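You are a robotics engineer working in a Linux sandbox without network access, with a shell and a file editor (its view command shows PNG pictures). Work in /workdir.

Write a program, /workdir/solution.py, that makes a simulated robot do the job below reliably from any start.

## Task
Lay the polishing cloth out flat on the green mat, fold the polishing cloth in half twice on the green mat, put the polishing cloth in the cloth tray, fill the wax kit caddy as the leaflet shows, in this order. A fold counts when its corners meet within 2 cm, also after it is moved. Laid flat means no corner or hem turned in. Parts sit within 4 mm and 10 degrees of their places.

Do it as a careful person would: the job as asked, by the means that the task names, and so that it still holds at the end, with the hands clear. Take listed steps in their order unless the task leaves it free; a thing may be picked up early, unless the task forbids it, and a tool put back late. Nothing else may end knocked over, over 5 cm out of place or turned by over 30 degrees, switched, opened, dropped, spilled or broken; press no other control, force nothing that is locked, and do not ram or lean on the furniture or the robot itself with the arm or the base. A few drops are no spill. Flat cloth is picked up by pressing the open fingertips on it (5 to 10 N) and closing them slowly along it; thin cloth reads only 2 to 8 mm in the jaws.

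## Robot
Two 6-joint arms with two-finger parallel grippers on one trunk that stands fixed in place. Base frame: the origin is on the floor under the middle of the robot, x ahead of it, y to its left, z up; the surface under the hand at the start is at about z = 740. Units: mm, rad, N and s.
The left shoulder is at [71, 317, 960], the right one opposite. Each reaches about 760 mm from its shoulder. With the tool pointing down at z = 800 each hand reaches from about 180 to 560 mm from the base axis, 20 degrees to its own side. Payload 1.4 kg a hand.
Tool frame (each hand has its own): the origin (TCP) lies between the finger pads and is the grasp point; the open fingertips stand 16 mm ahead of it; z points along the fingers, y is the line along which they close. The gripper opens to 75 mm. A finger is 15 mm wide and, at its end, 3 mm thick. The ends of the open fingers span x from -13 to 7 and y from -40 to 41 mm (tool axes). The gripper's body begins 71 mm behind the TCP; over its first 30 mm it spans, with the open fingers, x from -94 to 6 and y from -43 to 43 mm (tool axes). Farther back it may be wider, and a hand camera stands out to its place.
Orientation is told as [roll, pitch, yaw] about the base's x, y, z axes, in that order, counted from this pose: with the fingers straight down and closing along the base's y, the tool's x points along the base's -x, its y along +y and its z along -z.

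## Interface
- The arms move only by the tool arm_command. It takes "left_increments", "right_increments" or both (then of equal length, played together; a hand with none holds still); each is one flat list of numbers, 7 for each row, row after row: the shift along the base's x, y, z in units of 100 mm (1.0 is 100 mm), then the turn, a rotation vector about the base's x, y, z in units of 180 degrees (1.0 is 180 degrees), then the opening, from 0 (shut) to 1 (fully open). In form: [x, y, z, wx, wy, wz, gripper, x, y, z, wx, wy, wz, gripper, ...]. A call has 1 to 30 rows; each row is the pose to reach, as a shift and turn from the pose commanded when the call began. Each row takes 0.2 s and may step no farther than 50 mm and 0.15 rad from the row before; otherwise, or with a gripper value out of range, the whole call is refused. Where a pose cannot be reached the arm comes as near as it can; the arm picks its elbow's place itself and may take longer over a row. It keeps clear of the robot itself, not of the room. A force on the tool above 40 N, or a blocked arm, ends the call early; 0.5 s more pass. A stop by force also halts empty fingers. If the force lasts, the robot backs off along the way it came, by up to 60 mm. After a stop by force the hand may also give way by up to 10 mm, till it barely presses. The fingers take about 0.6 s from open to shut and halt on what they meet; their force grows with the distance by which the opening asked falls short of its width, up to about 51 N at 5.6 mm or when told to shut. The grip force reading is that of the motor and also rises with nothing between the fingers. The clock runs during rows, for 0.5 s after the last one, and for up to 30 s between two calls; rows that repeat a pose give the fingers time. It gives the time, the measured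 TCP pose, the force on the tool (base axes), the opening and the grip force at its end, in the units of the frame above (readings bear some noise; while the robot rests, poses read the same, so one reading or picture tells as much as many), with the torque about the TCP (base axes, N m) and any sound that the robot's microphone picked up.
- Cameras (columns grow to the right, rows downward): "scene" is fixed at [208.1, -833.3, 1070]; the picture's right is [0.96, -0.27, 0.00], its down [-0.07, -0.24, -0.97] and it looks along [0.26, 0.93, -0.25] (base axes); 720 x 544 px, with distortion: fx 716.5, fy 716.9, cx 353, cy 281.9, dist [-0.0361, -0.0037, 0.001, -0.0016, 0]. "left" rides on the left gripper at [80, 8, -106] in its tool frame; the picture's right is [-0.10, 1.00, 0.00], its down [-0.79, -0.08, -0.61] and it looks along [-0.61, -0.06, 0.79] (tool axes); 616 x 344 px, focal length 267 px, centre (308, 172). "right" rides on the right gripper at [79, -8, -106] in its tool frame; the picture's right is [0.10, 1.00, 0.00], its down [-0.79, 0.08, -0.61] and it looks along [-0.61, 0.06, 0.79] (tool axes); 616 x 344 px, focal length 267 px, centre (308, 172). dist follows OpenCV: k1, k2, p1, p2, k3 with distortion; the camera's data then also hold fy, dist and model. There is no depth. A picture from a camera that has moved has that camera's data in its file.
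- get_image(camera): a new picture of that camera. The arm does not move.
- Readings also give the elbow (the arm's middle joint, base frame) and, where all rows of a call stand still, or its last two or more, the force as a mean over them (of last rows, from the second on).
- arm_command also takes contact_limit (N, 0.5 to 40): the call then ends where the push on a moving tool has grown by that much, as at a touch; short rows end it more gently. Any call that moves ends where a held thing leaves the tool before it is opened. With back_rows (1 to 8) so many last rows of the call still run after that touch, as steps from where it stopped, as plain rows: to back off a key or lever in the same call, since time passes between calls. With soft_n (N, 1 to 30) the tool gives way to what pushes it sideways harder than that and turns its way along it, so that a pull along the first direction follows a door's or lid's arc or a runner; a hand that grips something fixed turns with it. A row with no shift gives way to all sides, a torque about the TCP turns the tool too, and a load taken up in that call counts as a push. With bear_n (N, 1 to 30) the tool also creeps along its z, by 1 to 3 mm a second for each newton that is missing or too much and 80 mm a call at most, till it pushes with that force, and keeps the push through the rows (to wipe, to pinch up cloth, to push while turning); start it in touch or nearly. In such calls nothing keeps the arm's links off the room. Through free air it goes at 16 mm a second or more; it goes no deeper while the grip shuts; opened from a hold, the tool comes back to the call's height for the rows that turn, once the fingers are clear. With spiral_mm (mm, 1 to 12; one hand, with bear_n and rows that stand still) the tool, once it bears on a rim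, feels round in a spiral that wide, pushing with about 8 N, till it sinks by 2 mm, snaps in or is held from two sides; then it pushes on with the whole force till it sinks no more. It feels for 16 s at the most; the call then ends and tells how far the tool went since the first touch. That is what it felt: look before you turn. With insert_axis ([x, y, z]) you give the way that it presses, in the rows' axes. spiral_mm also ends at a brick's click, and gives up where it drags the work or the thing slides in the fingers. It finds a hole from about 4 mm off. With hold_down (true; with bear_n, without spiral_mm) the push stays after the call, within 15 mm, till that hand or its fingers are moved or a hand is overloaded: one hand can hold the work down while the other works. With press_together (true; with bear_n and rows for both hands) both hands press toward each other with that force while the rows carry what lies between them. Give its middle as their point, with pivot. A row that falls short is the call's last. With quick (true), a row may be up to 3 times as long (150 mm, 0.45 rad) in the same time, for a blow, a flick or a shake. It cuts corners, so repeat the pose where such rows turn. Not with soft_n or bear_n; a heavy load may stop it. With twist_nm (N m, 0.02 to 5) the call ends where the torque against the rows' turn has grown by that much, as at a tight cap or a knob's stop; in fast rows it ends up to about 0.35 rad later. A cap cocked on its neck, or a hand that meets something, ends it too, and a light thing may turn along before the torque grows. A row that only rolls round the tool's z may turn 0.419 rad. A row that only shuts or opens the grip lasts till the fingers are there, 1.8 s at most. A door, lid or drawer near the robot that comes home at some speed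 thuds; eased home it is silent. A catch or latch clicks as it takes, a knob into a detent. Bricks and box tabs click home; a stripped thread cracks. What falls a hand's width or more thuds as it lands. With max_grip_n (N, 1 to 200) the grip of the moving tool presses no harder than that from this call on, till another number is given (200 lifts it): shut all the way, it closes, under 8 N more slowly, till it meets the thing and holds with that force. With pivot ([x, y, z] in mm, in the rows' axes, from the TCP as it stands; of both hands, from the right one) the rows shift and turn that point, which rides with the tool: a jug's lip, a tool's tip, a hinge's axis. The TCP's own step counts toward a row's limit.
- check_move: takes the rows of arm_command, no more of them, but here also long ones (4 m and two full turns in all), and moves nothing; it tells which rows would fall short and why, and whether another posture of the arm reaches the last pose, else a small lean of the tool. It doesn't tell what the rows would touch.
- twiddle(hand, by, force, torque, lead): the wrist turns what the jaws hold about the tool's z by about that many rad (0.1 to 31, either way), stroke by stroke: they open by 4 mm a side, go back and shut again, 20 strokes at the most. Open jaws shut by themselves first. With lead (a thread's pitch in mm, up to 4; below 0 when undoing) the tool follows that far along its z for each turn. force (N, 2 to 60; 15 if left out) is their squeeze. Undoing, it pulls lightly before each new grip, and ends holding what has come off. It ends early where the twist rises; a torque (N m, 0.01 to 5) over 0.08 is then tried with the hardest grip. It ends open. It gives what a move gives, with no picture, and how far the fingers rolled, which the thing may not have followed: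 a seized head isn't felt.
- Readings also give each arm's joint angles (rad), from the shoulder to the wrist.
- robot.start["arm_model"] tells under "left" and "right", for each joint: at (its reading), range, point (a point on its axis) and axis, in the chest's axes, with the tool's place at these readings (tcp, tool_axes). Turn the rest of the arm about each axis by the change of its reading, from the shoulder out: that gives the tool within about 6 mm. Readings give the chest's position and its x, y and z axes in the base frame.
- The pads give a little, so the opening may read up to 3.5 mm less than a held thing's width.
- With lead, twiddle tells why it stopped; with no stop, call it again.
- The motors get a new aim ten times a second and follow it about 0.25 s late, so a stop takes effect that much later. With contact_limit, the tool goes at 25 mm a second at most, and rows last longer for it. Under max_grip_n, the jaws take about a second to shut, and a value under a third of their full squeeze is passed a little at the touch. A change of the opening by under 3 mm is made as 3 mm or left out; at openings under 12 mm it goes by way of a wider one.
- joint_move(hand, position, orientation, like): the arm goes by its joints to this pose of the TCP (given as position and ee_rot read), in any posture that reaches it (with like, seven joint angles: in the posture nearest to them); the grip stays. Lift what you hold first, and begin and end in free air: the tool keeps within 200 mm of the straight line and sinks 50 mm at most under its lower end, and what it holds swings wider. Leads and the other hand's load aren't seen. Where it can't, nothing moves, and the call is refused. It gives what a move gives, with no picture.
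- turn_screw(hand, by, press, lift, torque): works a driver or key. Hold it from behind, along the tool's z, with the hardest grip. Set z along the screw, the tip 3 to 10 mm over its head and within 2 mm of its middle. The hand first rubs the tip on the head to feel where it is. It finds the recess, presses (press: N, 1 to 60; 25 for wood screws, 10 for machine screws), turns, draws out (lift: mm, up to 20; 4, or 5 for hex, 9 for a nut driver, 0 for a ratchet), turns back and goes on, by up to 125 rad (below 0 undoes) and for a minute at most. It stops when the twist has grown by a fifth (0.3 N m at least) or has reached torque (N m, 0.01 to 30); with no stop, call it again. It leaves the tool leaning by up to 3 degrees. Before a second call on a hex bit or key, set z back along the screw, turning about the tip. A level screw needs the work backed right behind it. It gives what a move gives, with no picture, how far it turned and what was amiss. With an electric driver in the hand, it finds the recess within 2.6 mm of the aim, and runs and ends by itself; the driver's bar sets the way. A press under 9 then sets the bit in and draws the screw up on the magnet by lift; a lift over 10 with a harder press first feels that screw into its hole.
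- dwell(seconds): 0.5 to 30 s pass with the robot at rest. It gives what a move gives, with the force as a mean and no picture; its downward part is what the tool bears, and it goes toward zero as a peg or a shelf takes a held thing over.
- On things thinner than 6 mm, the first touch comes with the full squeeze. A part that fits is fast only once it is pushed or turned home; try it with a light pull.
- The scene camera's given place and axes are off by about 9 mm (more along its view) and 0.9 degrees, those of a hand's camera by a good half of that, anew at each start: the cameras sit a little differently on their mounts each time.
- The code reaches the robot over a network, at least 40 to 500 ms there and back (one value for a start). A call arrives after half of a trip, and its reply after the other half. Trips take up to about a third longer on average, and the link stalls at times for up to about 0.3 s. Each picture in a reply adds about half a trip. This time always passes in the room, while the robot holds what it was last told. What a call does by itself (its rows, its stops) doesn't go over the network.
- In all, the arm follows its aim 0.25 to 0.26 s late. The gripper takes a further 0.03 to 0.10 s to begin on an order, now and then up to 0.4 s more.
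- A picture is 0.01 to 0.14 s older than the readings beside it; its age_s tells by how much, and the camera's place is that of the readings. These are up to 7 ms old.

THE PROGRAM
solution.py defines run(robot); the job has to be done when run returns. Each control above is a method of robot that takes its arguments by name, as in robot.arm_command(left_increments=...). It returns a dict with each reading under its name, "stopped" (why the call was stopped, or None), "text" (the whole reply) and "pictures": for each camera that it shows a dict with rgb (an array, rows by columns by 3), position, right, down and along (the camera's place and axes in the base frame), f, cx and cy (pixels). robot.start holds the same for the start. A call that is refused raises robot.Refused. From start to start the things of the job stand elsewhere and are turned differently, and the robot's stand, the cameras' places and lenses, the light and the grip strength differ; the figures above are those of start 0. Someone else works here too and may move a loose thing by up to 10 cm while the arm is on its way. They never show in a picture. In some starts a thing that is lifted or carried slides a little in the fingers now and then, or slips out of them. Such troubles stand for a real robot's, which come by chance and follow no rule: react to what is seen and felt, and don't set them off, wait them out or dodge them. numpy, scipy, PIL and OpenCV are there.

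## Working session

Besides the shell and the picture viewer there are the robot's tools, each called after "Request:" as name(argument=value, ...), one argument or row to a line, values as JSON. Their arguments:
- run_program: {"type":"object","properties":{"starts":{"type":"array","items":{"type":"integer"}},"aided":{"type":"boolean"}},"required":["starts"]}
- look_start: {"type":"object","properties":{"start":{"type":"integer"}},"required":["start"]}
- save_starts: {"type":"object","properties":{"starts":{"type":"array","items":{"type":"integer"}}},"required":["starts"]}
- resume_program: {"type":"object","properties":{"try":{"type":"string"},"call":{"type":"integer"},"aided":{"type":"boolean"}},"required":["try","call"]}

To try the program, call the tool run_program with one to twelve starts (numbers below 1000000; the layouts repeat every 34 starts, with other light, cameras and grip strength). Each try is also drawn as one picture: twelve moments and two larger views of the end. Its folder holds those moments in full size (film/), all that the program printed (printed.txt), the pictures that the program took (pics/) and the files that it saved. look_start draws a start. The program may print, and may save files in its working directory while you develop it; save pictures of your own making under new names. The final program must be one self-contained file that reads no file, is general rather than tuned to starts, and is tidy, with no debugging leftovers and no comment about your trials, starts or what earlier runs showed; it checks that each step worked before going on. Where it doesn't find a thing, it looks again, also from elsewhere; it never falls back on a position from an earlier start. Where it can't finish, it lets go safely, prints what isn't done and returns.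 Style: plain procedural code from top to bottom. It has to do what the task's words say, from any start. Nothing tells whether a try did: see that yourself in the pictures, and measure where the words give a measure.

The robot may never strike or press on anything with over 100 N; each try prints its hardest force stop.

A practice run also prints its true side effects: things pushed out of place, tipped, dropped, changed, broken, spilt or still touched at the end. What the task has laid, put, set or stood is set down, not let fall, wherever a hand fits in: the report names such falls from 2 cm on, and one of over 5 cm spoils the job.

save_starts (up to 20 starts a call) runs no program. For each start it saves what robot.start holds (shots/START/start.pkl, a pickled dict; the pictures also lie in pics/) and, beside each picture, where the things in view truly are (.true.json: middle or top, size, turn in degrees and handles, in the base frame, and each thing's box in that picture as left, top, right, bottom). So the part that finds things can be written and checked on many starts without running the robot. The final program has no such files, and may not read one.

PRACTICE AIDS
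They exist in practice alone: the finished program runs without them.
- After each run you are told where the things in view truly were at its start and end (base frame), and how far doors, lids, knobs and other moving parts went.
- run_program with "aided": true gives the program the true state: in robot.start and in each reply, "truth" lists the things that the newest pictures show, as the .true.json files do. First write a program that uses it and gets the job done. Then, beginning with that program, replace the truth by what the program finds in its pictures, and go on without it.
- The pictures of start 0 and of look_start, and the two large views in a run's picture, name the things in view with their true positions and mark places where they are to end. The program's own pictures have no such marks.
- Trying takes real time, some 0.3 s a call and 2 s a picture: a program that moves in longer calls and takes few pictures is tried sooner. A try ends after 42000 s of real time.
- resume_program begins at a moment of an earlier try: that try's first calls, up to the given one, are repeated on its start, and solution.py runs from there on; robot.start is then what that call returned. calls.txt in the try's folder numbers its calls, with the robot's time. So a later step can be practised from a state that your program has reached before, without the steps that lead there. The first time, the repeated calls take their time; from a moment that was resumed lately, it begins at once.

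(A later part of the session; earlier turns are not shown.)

```bash
cd /workdir; cat src/p4_cloth_sight.py
```

```text
# ---------------------------------------------------------------- seeing the cloth

def cloth_outline(views, spot, radius):
    """The outline of the cloth that lies round a spot, on the mat's plane, at steps of 2 mm, anticlockwise; or None."""
    cell, middle = 1.5, errors_of("mat")[:2]
    grid = table_grid(middle - (300, 480), middle + (300, 380), cell)
    points = at_height(grid, MAT_Z + 2)
    on_mat = np.all(np.abs(to_local("mat", grid)) < MAT_HALF - 4, -1)
    cloth, bare = np.zeros(on_mat.shape, bool), np.zeros(on_mat.shape, bool)
    for view in views:
        colours = sample(view["soft"], np.clip(project(view, points), -9, 9999))
        red, green, blue = np.moveaxis(colours, -1, 0)
        orange = cloth_mask(colours) | (on_mat & (red > green * 1.27) & (red > 70))
        seen = sees(view, points)
        cloth |= seen & orange
        bare |= seen & ~orange & np.where(on_mat, mat_mask(colours), (green > blue * 1.15) | (blue > red * 1.3))
    mask = cv2.morphologyEx((cloth & ~bare).astype(np.uint8), cv2.MORPH_CLOSE, np.ones((3, 3)))
    mask = cv2.morphologyEx(mask, cv2.MORPH_OPEN, np.ones((3, 3)))
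    pieces = cv2.connectedComponents(mask)[1]
    sizes = np.bincount(pieces[length(grid - spot) < radius], minlength=2)[1:] * cell ** 2
    if sizes.max() < 700:
        return None
    outline = cv2.findContours((pieces == 1 + np.argmax(sizes)).astype(np.uint8), cv2.RETR_EXTERNAL, cv2.CHAIN_APPROX_NONE)[0][0]
    outline = grid[0, 0] + cell * outline[::-1, 0]
    outline = gaussian_filter1d(outline, 1.0, axis=0, mode="wrap")
    closed = np.vstack([outline, outline[:1]])
    along = np.r_[0, np.cumsum(length(np.diff(closed, axis=0)))]
    return np.stack([np.interp(np.arange(0, along[-1], 2.0), along, column) for column in closed.T], -1)


def area_of(outline):
    return cv2.contourArea(outline.astype(np.float32))


def tips_of(outline):
    """The outline's peaks: place, sides, outward direction, angle, and how far the sides are from straight."""
    reach = 16
    before, after = np.roll(outline, reach, 0) - outline, np.roll(outline, -reach, 0) - outline
    angle = (bearing(before) - bearing(after)) % (2 * np.pi)
    tips = []
    for index in np.nonzero((angle < 140 * DEG) & (angle == minimum_filter1d(angle, 21, mode="wrap")))[0]:
        crooked = max(np.abs((outline[(index + way * np.arange(2, reach)) % len(outline)] - outline[index]) @ across(unit(side))).max()
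                      for way, side in ((-1, before[index]), (1, after[index])))
        sides = unit([before[index], after[index]])
        tips.append({"xy": outline[index], "sides": sides, "out": -unit(sides.sum(0)), "angle": angle[index], "crooked": crooked})
    return tips


def near_hand():
    return "left" if errors_of("mat")[1] > 20 else "right"


def outward_of(outline):
    return -across(unit(np.roll(outline, -3, 0) - np.roll(outline, 3, 0)))


def unseen_of(views, points):
    """Those points of the mat that no picture shows clearly."""
    shown = [np.all([sees(view, at_height(points + shift, MAT_Z)) for shift in ((4, 4), (4, -4), (-4, 4), (-4, -4))], 0) for view in views]
    return points[~np.any(shown, 0)]


def survey(hand, spot, radius, height):
    """Look down on the mat round a spot, and again where the cloth's border was hidden.

    Gives the outline, those of its tips that lie there in clear view, and the pictures.
    """
    points = spot + table_grid((-240, -240), (241, 241), 30).reshape(-1, 2)
    points = points[(length(points - spot) < radius) & np.all(np.abs(to_local("mat", points)) < MAT_HALF + 35, 1)]
    views, wanted, hidden = [], points, np.zeros((0, 2))
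    for _ in range(4):
        views.append(look_from(hand, at_height(wanted, MAT_Z), at_height(wanted.mean(0) - (30, 0), MAT_Z + height), FULL_OPENING))
        register_on_mat(views[-1])
        outline = cloth_outline(views, spot, radius)
        if outline is None:
            wanted = unseen_of(views, points)
        else:
            hidden = unseen_of(views, outline + 5 * outward_of(outline))
            wanted = hidden[length(hidden - spot) < radius][::4]
            wanted = (wanted[:, None] + [(0, 0), (35, 0), (-35, 0), (0, 35), (0, -35)]).reshape(-1, 2)
        if not len(wanted):
            break
    tips = [] if outline is None else [tip for tip in tips_of(outline)
                                       if length(tip["xy"] - spot) < radius and length(hidden - tip["xy"]).min(initial=99) > 25]
    state.setdefault("surveys", []).append([view["number"] for view in views])  #DEV
    cloth_truth("survey", (hand, OTHER[hand], "scene"))  #DEV
    log("SURVEY", len(state["surveys"]) - 1, hand, len(views), to_local("mat", spot), [(*to_local("mat", tip["xy"]).round().astype(int).tolist(), int(tip["angle"] / DEG), round(float(tip["crooked"]), 1)) for tip in tips])  #DEV
    return outline, tips, views


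def survey_cloth():
    """The cloth's outline and tips, with both hands clear of it."""
    park(OTHER[near_hand()])
    outline, tips, _ = survey(near_hand(), errors_of("mat")[:2], 400, 390)
    if outline is None:
        raise GiveUp("the cloth was not found")
    return outline, tips


def depths_in(outline, points):
    """How far inside the outline the points lie."""
    return np.array([cv2.pointPolygonTest(outline.astype(np.float32), tuple(point), True) for point in points])


def hem_trace(views, outline, tip, guide):
    """How clearly the hem that leaves a corner toward guide runs on across cloth that lies under it."""
    index = np.argmin(length(outline - tip["xy"]))
    chords = unit(outline[(index + np.array([-40, 40])) % len(outline)] - outline[(index + np.array([-4, 4])) % len(outline)])
    side = across(chords[np.argmin(tip["sides"] @ guide)])
    along, aside = np.arange(20, 190, 3.0)[:, None, None], np.arange(-12, 12.1, 0.7)[:, None]
    nearest, best = cKDTree(outline), 0.0
    for way in heading(bearing(side * np.sign(side @ guide)) + np.arange(-12, 13) * DEG):
        points = at_height(tip["xy"] + along * way + aside * across(way), MAT_Z + 3)
        inside = nearest.query(points[..., :2])[0] > 5
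        for view in views:
            colours = sample(view["soft"], np.clip(project(view, points), -9, 9999))
            usable = inside & sees(view, points) & (colours[..., 0] > 1.3 * colours[..., 1])
            usable = usable[:, 4:] & usable[:, :-4]
            shade = np.log(colours.sum(-1))
            step = (shade[:, 4:] - shade[:, :-4]) * usable
            step -= gaussian_filter1d(step, 5, axis=1) / (gaussian_filter1d(1.0 * usable, 5, axis=1) + 1e-6)
            best = max(best, (np.abs((np.clip(step, -0.06, 0.06) * usable).sum(0)) / np.sqrt(np.maximum(usable.sum(0), 20))).max())
    return best


def point_inside(outline, target, depth):
    """The point nearest to a target that lies that deep inside the outline."""
    points = np.vstack([outline - depth * outward_of(outline), target])
    return points[np.argmin(length(points - target) + 20 * np.maximum(depth - 1 - depths_in(outline, points), 0))]


def fit_rectangle(outline):
    """Corners of the least rectangle round the outline, anticlockwise and beginning with a long side."""
    corners = cv2.boxPoints(cv2.minAreaRect(outline.astype(np.float32))).astype(float)
    if (corners[2] - corners[1]) @ across(corners[1] - corners[0]) < 0:
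        corners = corners[::-1]
    return np.roll(corners, int(length(corners[1] - corners[0]) < length(corners[2] - corners[1])), 0)
```

```bash
cd /workdir; sed -n 1,240p src/p5_cloth.py
```

```text
# ---------------------------------------------------------------- pinching and laying the cloth

def pinch_options(hand, points, closing, changes, later=(), opening=RIDGE_OPENING, alone=False):
    """Ways to gather a ridge round a point, with the jaws closing along a bearing or changed from it; the best first.

    later lists where the hand is to go with the cloth and by how much it is to turn it till then.
    """
    index, flip, tilt = combinations(np.arange(len(changes)), [0, np.pi], np.arange(-40, 43, 4) * DEG)
    change, point = changes[index], np.broadcast_to(points, (len(changes), 2))[index]
    yaw = closing + change + flip - np.pi / 2
    axes = tool_turn(yaw, tilt)
    places = at_height(point, MAT_Z + 2.5) - apply(axes, np.c_[5.5 * np.clip(tilt * 20, -1, 1), 0 * tilt, 0 * tilt + TIP_AHEAD])
    q = np.array([motor_angles(hand, places + rise * UP, axes) for rise in (0, 45)])
    cost = 0.7 * np.abs(tilt) + np.abs(change) * (opening > 0) + 0.15 * np.abs(q[0, :, 5])
    for xy, turning in later:
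        cost += 1.5 / len(later) * np.maximum(np.abs(wrapped(yaw + turning - bearing(xy - SHOULDER[hand][:2]))) - 1.75, 0)
    usable = np.nonzero((slack(q).min(0) > 0.01) & (slack(q[0] + yielding(hand, q[0], -PINCH_PUSH * UP)) > -0.02))[0]
    gap = np.zeros(0)
    if len(usable):
        gap = clearance(hand, q[:, usable], opening + 8, ("arm",)).min(0)
        if OTHER[hand] in state["holding"] and not alone:
            gap = np.minimum(gap, arms_gap(hand, q[:, usable], state["goal"][OTHER[hand]]).min(0))
    cost[usable] += np.maximum(25 - gap, 0) / 25
    return [{"cost": cost[k], "point": point[k], "place": places[k], "axes": axes[k], "opening": opening, "yaw": yaw[k], "tilt": tilt[k],
             "change": change[k],  #DEV
             "q": q[0, k], "fingers": point[k] + np.outer([-opening / 2, opening / 2], heading(closing + change[k]))}
            for k in sorted(usable[gap > 6], key=lambda k: cost[k])]


def leeway(degrees):
    return np.arange(-degrees, degrees + 1, 7.5) * DEG


def best_pair(options, count=40):
    """The best pinches for both hands that leave a gap between the arms, and their cost; or None."""
    left, right = (options[hand][:count] for hand in HANDS)
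    if not left or not right:
        return None
    gap = arms_gap("left", np.array([plan["q"] for plan in left])[:, None], np.array([plan["q"] for plan in right]))
    cost = np.add.outer([plan["cost"] for plan in left], [plan["cost"] for plan in right]) + np.maximum(25 - gap, 0) / 25
    i, j = np.unravel_index(np.argmin(np.where(gap > 3, cost, np.inf)), cost.shape)
    return {"cost": cost[i, j], "plans": {"left": left[i], "right": right[j]}} if gap[i, j] > 3 else None


def hover(hand, plan):
    return travel(hand, motor_angles(hand, plan["place"] + 40 * UP, plan["axes"]), plan["opening"])


def rows_over(hand, place, axes):
    """Rows to just above a place; fingertips that press first rise straight up, so as not to drag the cloth."""
    start, first = state["goal"][hand], np.zeros((0, 6))
    if state["push"][hand].any():
        position, held = goal_pose(hand)
        first = motor_angles(hand, position + np.outer([0, 7, 13], UP), held)
        start = first[-1]
    return np.vstack([first, line_rows(hand, start, place + 12 * UP, axes, 16)])


def press(plans, push, within=9.0):
    """Set the fingertips down on the cloth, and once more if they come to stand too far from their places."""
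    for hand in sorted(plans, key=lambda name: name != near_hand()):
        plan = state["holding"][hand] = plans[hand]
        if length(goal_pose(hand)[0] - plan["place"]) > 45 and not hover(hand, plan):
            return False
    aims = {hand: plan["place"] for hand, plan in plans.items()}
    for _ in range(2):
        for _ in range(2):
            play({hand: rows_over(hand, aim, plans[hand]["axes"]) for hand, aim in aims.items()})
            astray = [hand for hand in aims if length(tool_pose(hand)[0] - goal_pose(hand)[0]) > 8]
            if not astray:
                break
            log("ASTRAY", astray)  #DEV
            for hand in astray:
                command_afresh(hand)
        settle(aims, 1.5, 2)
        play({hand: motor_angles(hand, *straight(goal_pose(hand), (aim, plans[hand]["axes"]), 2)) for hand, aim in aims.items()},
             rest=2, push=push * np.array([0, 0.2, 0.6, 1]))
        misses = {hand: at_height(tool_pose(hand)[0] - plans[hand]["place"], 0) for hand in aims}
        aims = {hand: aims[hand] - 0.6 * miss for hand, miss in misses.items() if length(miss) > within}
        if not aims:
            break
    for hand in plans:  #DEV
        look(hand)["tag"] = "pinch"  #DEV
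    return True


def gather(plans, push):
    """Close the pressing fingers slowly along the cloth, with a plan's shift if it has one. Gives the hands' last poses."""
    poses = {hand: (goal_pose(hand)[0] + plan.get("shift", 0), plan["axes"]) for hand, plan in plans.items()}
    for _ in range(3):
        counts = {hand: max(int(jaw_width(hand) / 3.9), 1) for hand in plans}
        if play({hand: motor_angles(hand, *straight(goal_pose(hand), poses[hand], count)) for hand, count in counts.items()},
                {hand: np.linspace(jaw_width(hand), 0, count + 1)[1:] for hand, count in counts.items()},
                rest=3, push=push * (1 + 0.05 * (-1) ** np.arange(max(counts.values()) + 3))):
            break
    return poses


def pinch(plans, lift=25.0, within=9.0, push=PINCH_PUSH):
    return press(plans, push, within) and pick_up(plans, lift, push)


def pick_up(plans, lift, push=PINCH_PUSH):
    """Gather a ridge between the pressing fingers and lift it a little. Tells whether every hand holds cloth."""
    play({hand: motor_angles(hand, place + np.outer([0, 0.4, 1], lift * UP), axes) for hand, (place, axes) in gather(plans, push).items()})
    for hand in list(plans) * state.get("detail", 0):  #DEV
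        look(hand)["tag"] = "lifted"  #DEV
    log("PINCHED", [(hand, jaw_width(hand), int(plan["change"] / DEG), int(plan["yaw"] / DEG), int(plan["tilt"] / DEG)) for hand, plan in plans.items()])  #DEV
    return holds()


def slide_pressing(shifts, push, opening=None):
    """Slide the pressing fingertips along the mat, making up for what friction holds them back; they may open meanwhile."""
    poses = {hand: goal_pose(hand) for hand in shifts}
    aims = {hand: poses[hand][0] + at_height(shift, 0) for hand, shift in shifts.items()}
    ends, count = dict(aims), 7 if opening else int(max(length(shift) for shift in shifts.values()) / 9) + 2
    grips = opening and {hand: np.linspace(0, opening, count + 1)[1:] for hand in shifts}
    for _ in range(2):
        rows = {hand: motor_angles(hand, *straight(goal_pose(hand), (aim, poses[hand][1]), count)) for hand, aim in aims.items()}
        if min(slack(q).min() for q in rows.values()) < 0 or not play(rows, grips, 0, push, {hand: 0.4 * unit(shift) for hand, shift in shifts.items()}):
            break
        short = {hand: (end - tool_pose(hand)[0])[:2] for hand, end in ends.items()}
        aims, count = {hand: aim + at_height(np.clip(short[hand], -10, 10), 0) for hand, aim in aims.items()}, 2
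        if opening or max(map(length, short.values())) < 4:
            break
    for hand in shifts:  #DEV
        look(hand)["tag"] = "slid"  #DEV


def ease_off():
    play({hand: read_angles(hand) for hand in state["holding"]}, rest=1, push=0.3 * BRUSH_PUSH)


def holds():
    return all(jaw_width(hand) > 0.6 for hand in state["holding"])


def let_go(hands=HANDS, opening=40.0, ignore=()):
    """Open those of the hands that hold the cloth and draw them up."""
    hands = [hand for hand in hands if hand in state["holding"]]
    if not hands:
        return
    if any(state["grip"][hand] < opening for hand in hands):
        play({}, {hand: opening * np.array([0.3, 0.6, 1]) for hand in hands})
    for hand in hands * state.get("detail", 0):  #DEV
        look(hand)["tag"] = "opened"  #DEV
    carry({hand: [goal_pose(hand)[0] + 75 * UP] for hand in hands}, 20, ignore=ignore)
    for hand in hands:
        del state["holding"][hand]


def mat_way(angle):
    return heading(errors_of("mat")[2] + angle)


def laying_stops(ends, axes, way, hang, drag, finish=((45, 30), (9, 26), (0, 5))):
    """The hands' points for laying a hanging cloth down along a way, shifted along it where reach demands.

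    The lower hem touches down while gliding, so that it trails and does not roll under.
    """
    stops, shifts = [], []
    for behind, height in ((hang + drag, hang + 35), (hang + drag, hang + 10), (hang + drag / 2, hang - 13),
                           (hang / 2 + drag / 2, hang / 2 + 10), *finish):
        points = {hand: at_height(end - behind * way, MAT_Z + TIP_AHEAD + height) for hand, end in ends.items()}
        beyond = np.maximum(to_local("mat", np.array(list(points.values()))).max(0) - MAT_HALF - 5, 0)
        points = {hand: point - turn(2, errors_of("mat")[2]) @ at_height(beyond, 0) for hand, point in points.items()}
        shifts.append(within_reach(points, axes, way) or 0.0)
        stops.append({hand: point + shifts[-1] * at_height(way, 0) for hand, point in points.items()})
    log("shifts", shifts)  #DEV
    return stops


def lift_and_lay(stops, axes):
    """Lift the pinched cloth till it hangs free and lay it down through the stops. Tells whether it is still held."""
    top = stops[0]
    rise = {hand: at_height(0.6 * goal_pose(hand)[0] + 0.4 * top[hand], 0.3 * goal_pose(hand)[0][2] + 0.7 * top[hand][2]) for hand in top}
    carry({hand: [rise[hand], top[hand]] for hand in top}, 30, axes)
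    state.get("detail", 0) and cloth_truth("hanging")  #DEV
    laid = carry({hand: [stop[hand] for stop in stops[1:]] for hand in top}, 22, axes)
    cloth_truth("held")  #DEV
    for hand in list(top) * state.get("detail", 0):  #DEV
        look(hand)["tag"] = "held"  #DEV
    return laid and holds()


def brush(points, shifts):
    """Press the shut fingers of both hands on points of the cloth and slide them. Tells whether that was in reach."""
    options = {}
    for hand in HANDS:
        plans = pinch_options(hand, points[hand], 0.0, leeway(90)[::2], opening=0.0)
        if not plans:
            return False
        beyond = at_height(shifts[hand] + 5 * unit(shifts[hand]), 0)
        ends = motor_angles(hand, np.array([plan["place"] for plan in plans]) + beyond, np.array([plan["axes"] for plan in plans]))
        gaps = clearance(hand, ends, 8.0, ("arm",))
        options[hand] = sorted((dict(plan, cost=plan["cost"] + 2 * abs(plan["tilt"]) + max(25 - gap, 0) / 25) for plan, end, gap in zip(plans, ends, gaps)
                                if slack(end) > 0.01 and gap > 10 and abs(plan["tilt"]) < 30 * DEG), key=lambda plan: plan["cost"])
    pair = best_pair(options)
    if pair is None:
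        return False
    log("ACT brush", [to_local("mat", point) for point in points.values()], shifts, [(int(plan["yaw"] / DEG), int(plan["tilt"] / DEG)) for plan in pair["plans"].values()])  #DEV
    if press(pair["plans"], BRUSH_PUSH, 5.0):
        slide_pressing(shifts, BRUSH_PUSH)
        ease_off()
    let_go(opening=0.0)
    return True


# ---------------------------------------------------------------- spreading the cloth

def flaw(tip):
    """How unlike a true corner of the cloth a tip looks."""
    return max(0, tip["angle"] - 95 * DEG) / (12 * DEG) + max(0, 85 * DEG - tip["angle"]) / (30 * DEG) + min(tip["crooked"], 5) / 4


def later_turns(course, toward):
    return [(xy, facing - toward[name]) for name, (xy, facing) in course.items()]


def tail_options(hand, tip, course, deeper):
    """Ridges that lead into a gathered tip of the cloth.

    course tells, for each coming lay, where the hand is to go and to which bearing the cloth is to stretch from it.
    """
    toward = {"tail": bearing(-tip["out"])}
    return [dict(plan, toward=toward) for plan in pinch_options(hand, tip["xy"] - (TIP_INSET + deeper) * tip["out"],
                                                                toward["tail"] + np.pi / 2, leeway(90), later_turns(course, toward))]


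def corner_options(hand, tip, guide, course, deeper):
    """Ridges along the long hem, which leaves the corner more nearly along guide, with both fingertips just inside."""
    hem, edge = tip["sides"][np.argsort(-tip["sides"] @ guide)]
    inward = unit([edge - (edge @ hem) * hem, hem - (edge @ hem) * edge])
    closing, changes = bearing(inward[0]), leeway(90)
    toward = {"hem": bearing(hem), "diagonal": bearing(2 * hem + edge)}
    depths = (FLAP + deeper, EDGE + deeper) + RIDGE_OPENING / 2 * np.abs(heading(closing + changes) @ inward.T)
    plans = pinch_options(hand, tip["xy"] + depths @ np.linalg.inv(inward).T, closing, changes, later_turns(course, toward))
    return [dict(plan, toward=toward, lost=np.max((plan["fingers"] - tip["xy"]) @ np.array([hem, edge]).T, 0)) for plan in plans]
```

```bash
cd /workdir; sed -n 241,450p src/p5_cloth.py
```

```text
def take_tip(hand, tips, options):
    """Pinch the first of the tips that is in reach; after a miss look again and go further inside. Tells whether that worked."""
    for deeper in (0.0, 5.0, 10.0):
        for tip in tips:
            plans = options(tip, deeper)
            if plans:
                break
        else:
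            return False
        log("ACT take", hand, to_local("mat", tip["xy"]))  #DEV
        if pinch({hand: plans[0]}):
            return True
        let_go([hand])
        if not holds():
            return False
        tips = sorted(survey(hand, tip["xy"], 90, 300)[1], key=lambda other: 15 * flaw(other) + length(other["xy"] - tip["xy"]))
    return False


def course_of(name, middle, way, span):
    """For each hand its end of a span that lies across a way, and the bearing from there to the other hand."""
    line = across(way) * np.sign(way @ mat_way(0))
    return {hand: {name: (middle + sign * span / 2 * line, bearing(-sign * line))} for hand, sign in zip(HANDS, (1, -1))}


def lay(courses, way, hang, drag, **finish):
    """Hang the cloth from the hands, turn it as their courses tell, and lay it down along a way."""
    ends, axes = {}, {}
    for hand, course in courses.items():
        grip = state["holding"][hand]
        (ends[hand], turning), = later_turns(course, grip["toward"])
        axes[hand] = tool_turn(grip["yaw"] + turning)
    log("LAY", [to_local("mat", end) for end in ends.values()])  #DEV
    return lift_and_lay(laying_stops(ends, axes, way, hang, drag, **finish), axes)


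def near_x(least):
    """The mat's x nearest to the robot at which a hand can still pinch."""
    return max(least, 265 - errors_of("mat")[0])


def triangle_place(depth):
    """Where the middle of the fold is to lie, and the way to lay it, so that both hands reach peaks that deep behind it."""
    y = errors_of("mat")[1]
    way = mat_way(np.sign(y) * np.interp(abs(y), (50, 250), (0, 25 * DEG)))
    return from_local("mat", (near_x(-135), -np.sign(y) * np.interp(abs(y), (50, 250), (0, 85)))) + depth * way, way


def draw_out(outline, tips):
    """Drag the cloth by one tip after the other, till it hangs by a corner and trails the opposite one; take that too.

    Gives the length between the two hands, or None.
    """
    near = near_hand()
    far, side = OTHER[near], 1 if near == "left" else -1
    tail = from_local("mat", (near_x(-115), -side * np.interp(side * errors_of("mat")[1], (0, 150), (135, 165))))
    way = unit(from_local("mat", (110, side * 195)) - tail)
    end = tail + 425 * way
    course = {"tail": (end, bearing(-way))}
    tips = sorted(tips, key=lambda tip: 40 * flaw(tip) - length(tip["xy"] - outline.mean(0)))
    for least in (420, 385, 385, 385):
        park(far)
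        if not (take_tip(near, tips, lambda tip, deeper: tail_options(near, tip, course, deeper)) and lay({near: course}, way, 425, 45)):
            return None
        held = tool_pose(near)[0][:2]
        tips = sorted(survey(far, tail + 60 * way, 150, 320)[1], key=lambda tip: 10 * flaw(tip) - length(tip["xy"] - held))
        log("TAIL", [int(length(tip["xy"] - held)) for tip in tips])  #DEV
        if tips and length(tips[0]["xy"] - held) > least:
            later = course_of("tail", *triangle_place(230), 410)[far]
            taken = take_tip(far, tips[:1], lambda tip, deeper: tail_options(far, tip, later, deeper))
            return min(length(state["holding"][far]["point"] - held) + 20, DIAGONAL - 2 * TIP_INSET + 6) if taken else None
        let_go()
    return None


def peaks_among(tips, middle, way):
    """The tips that can be the free corners of a cloth folded along a diagonal, the best first."""
    peaks = [tip for tip in tips if (middle - tip["xy"]) @ way > 85 and abs((tip["xy"] - middle) @ across(way)) < 170]
    return sorted(peaks, key=lambda tip: 20 * flaw(tip) + (tip["xy"] - middle) @ way)


def take_peaks(middle, way, courses):
    """Take both free corners of the folded triangle, the upper one first. Gives the hand that has that one, or None."""
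    spot = middle - 200 * way
    park(OTHER[near_hand()])
    outline, tips, views = survey(near_hand(), spot, 160, 300)
    peaks = sorted(peaks_among(tips, middle, way)[:2], key=lambda tip: -tip["xy"] @ across(way))
    guides = {"left": -across(way), "right": across(way)}
    if len(peaks) == 2:
        traces = [hem_trace(views, outline, tip, guides[hand]) for hand, tip in zip(HANDS, peaks)]
        log("TRACES", np.array(traces) * 1000)  #DEV
        upper = "right" if traces[1] > max(1.2 * traces[0], 0.08) else "left"
        peaks = [peaks[HANDS.index(upper)]]
    elif peaks:
        upper = "left" if (peaks[0]["xy"] - middle) @ across(way) > 0 else "right"
    else:
        return None
    lower = OTHER[upper]
    park(lower)
    if not take_tip(upper, peaks, lambda tip, deeper: corner_options(upper, tip, guides[upper], {"diagonal": courses[upper]["diagonal"]}, deeper)):
        return None
    grip = state["holding"][upper]
    depth = (middle - grip["point"]) @ way
    over = [at_height(grip["point"] + share * depth * way - aside * guides[upper], MAT_Z + rise * depth)
            for share, rise, aside in ((0.25, 0.62, 0), (0.7, 0.97, 8), (1.25, 1.0, 15))]
    carry({upper: over}, 25, {upper: tool_turn(grip["yaw"] + 0.5 * wrapped(courses[upper]["diagonal"][1] - grip["toward"]["diagonal"]))})
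    peaks = peaks_among(survey(lower, spot + 25 * way - 42 * guides[lower], 135, 300)[1], middle, way)
    return upper if take_tip(lower, peaks, lambda tip, deeper: corner_options(lower, tip, guides[lower], courses[lower], deeper)) else None


def nearest_hem():
    """The mat's x nearest to the robot at which the flat cloth may begin."""
    return max(225 - errors_of("mat")[0], 3 - MAT_HALF[0])


def hem_courses(span=LONG - 20):
    x = np.clip(nearest_hem(), -155, -130) + 79
    return course_of("hem", from_local("mat", (x, np.clip(-errors_of("mat")[1] / 10, -12, 12))), -mat_way(0), span)


def lay_by_hem():
    """Lay the cloth toward the robot by the ends of a long hem, of which a flap hangs beyond the fingers.

    The hands back up as they come down, so that the flap falls outward. Then the fingers press and open,
    which undoes the ridge, and draw the hem and the cloth taut.
    """
    span, way = LONG + 4 - sum(grip["lost"][0] for grip in state["holding"].values()), -mat_way(0)
    state["detail"] = 1  #DEV
    if not lay(hem_courses(span), way, SHORT - 61, 70, finish=((0, 42), (4, 26), (26, 3))):
        return False
    poses = {hand: goal_pose(hand) for hand in HANDS}
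    tips = {hand: place[2] + TIP_AHEAD * axes[2, 2] - MAT_Z - 2.5 for hand, (place, axes) in poses.items()}
    play({hand: motor_angles(hand, place - tips[hand] * UP, axes) for hand, (place, axes) in poses.items()}, rest=2, push=BRUSH_PUSH * np.array([0.2, 0.6, 1]))
    outward = {"left": -across(way), "right": across(way)}
    slide_pressing({hand: 22 * way + 2 * outward[hand] for hand in HANDS}, BRUSH_PUSH, 44.0)
    slide_pressing({hand: 48 * way + 12 * outward[hand] for hand in HANDS}, BRUSH_PUSH)
    ease_off()
    return True


def open_up(outline, tips):
    """Find the corners of a crumpled cloth, and lay it down by a long hem. Tells whether that worked.

    Dragged by a corner the cloth trails the opposite one. Laid by these two it shows the other two as peaks,
    and laid by those it shows the first two again, now unfolded; one of each pair makes a long hem.
    """
    span = draw_out(outline, tips)
    middle, way = triangle_place(230)
    if not (span and lay(course_of("tail", middle, way, span), way, 225, 70)):
        return False
    middle = (tool_pose("left")[0] + tool_pose("right")[0])[:2] / 2
    let_go()
    second = triangle_place(215)
    courses = {hand: {**course_of("diagonal", *second, 375)[hand], **hem_courses()[hand]} for hand in HANDS}
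    free = take_peaks(middle, way, courses)
    if not free:
        return False
    span = 4 + length((LONG, SHORT) - sum(grip["lost"] for grip in state["holding"].values()))
    if not lay(course_of("diagonal", *second, span), way, 215, 70):
        return False
    middle = (tool_pose("left")[0] + tool_pose("right")[0])[:2] / 2
    guide = across(way) * (1 if free == "right" else -1)
    let_go([free])
    spot = middle - 214 * way - 90 * guide
    peaks = [tip for tip in peaks_among(survey(free, spot + 30 * way, 130, 300)[1], middle, way) if (tip["xy"] - middle) @ guide < 0]
    return take_tip(free, peaks, lambda tip, deeper: corner_options(free, tip, guide, hem_courses()[free], deeper)) and lay_by_hem()


def corners_of(outline):
    """The outline's outermost points: near left, near right, far right and far left."""
    corners = fit_rectangle(outline)
    ahead = frame_of(outline)[1]
    return np.array([outline[np.argmax(outline @ (x * ahead + y * across(ahead)))] for x, y in ((-1, 1), (-1, -1), (1, -1), (1, 1))])


def lies_flat(outline):
    corners = corners_of(outline)
    sides, diagonals = length(np.roll(corners, -1, 0) - corners), length(corners[:2] - corners[2:])
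    log("CORNERS", to_local("mat", corners).round().astype(int).tolist(), "sides", sides.round(), diagonals.round(), "area %.3f" % (area_of(outline) / (LONG * SHORT)))  #DEV
    return (np.all(sides > (LONG - 16, SHORT - 13, LONG - 16, SHORT - 13)) and diagonals.min() > DIAGONAL - 19
            and area_of(outline) > 0.955 * LONG * SHORT and np.all(np.abs(to_local("mat", corners)) < MAT_HALF + 5))


def depth_of(outline):
    """The least depth of a nearly flat cloth from its near to its far hem."""
    middle, ahead = frame_of(outline)
    return min(length(border(outline, point, ahead) - border(outline, point, -ahead)) for point in middle + np.outer([-130, 0, 130], across(ahead)))


def pull_taut(outline):
    """Slide the near corners outward till the cloth is taut and on the mat; where there is no room for that, the far ones.

    Tells whether that was in reach.
    """
    corners, ahead = corners_of(outline), frame_of(outline)[1]
    local = to_local("mat", corners)
    missing = SHORT - np.minimum((corners[[3, 2]] - corners[:2]) @ ahead, depth_of(outline) + 8)
    room = local[:2, 0] - nearest_hem()
    aside = np.clip(0, -MAT_HALF[1] + 6 - local[:, 1].min(), MAT_HALF[1] - 6 - local[:, 1].max())
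    if np.min(room - missing) > -4:
        way, ends, shifts = -1, corners[:2], np.minimum(missing + max(local[2:, 0].max() - MAT_HALF[0] + 8, 14), room + 3)
    else:
        way, ends, shifts = 1, corners[[3, 2]], np.full(2, np.max(missing - room) + 8)
    spread = np.clip((LONG - length(ends[0] - ends[1])) / 2 + 6, 0, 20)
    return brush({hand: point_inside(outline, corner - 11 * way * ahead - 20 * sign * across(ahead), 10) for hand, corner, sign in zip(HANDS, ends, (1, -1))},
                 {hand: way * shift * ahead + (aside + sign * spread) * across(ahead) for hand, shift, sign in zip(HANDS, shifts, (1, -1))})
```

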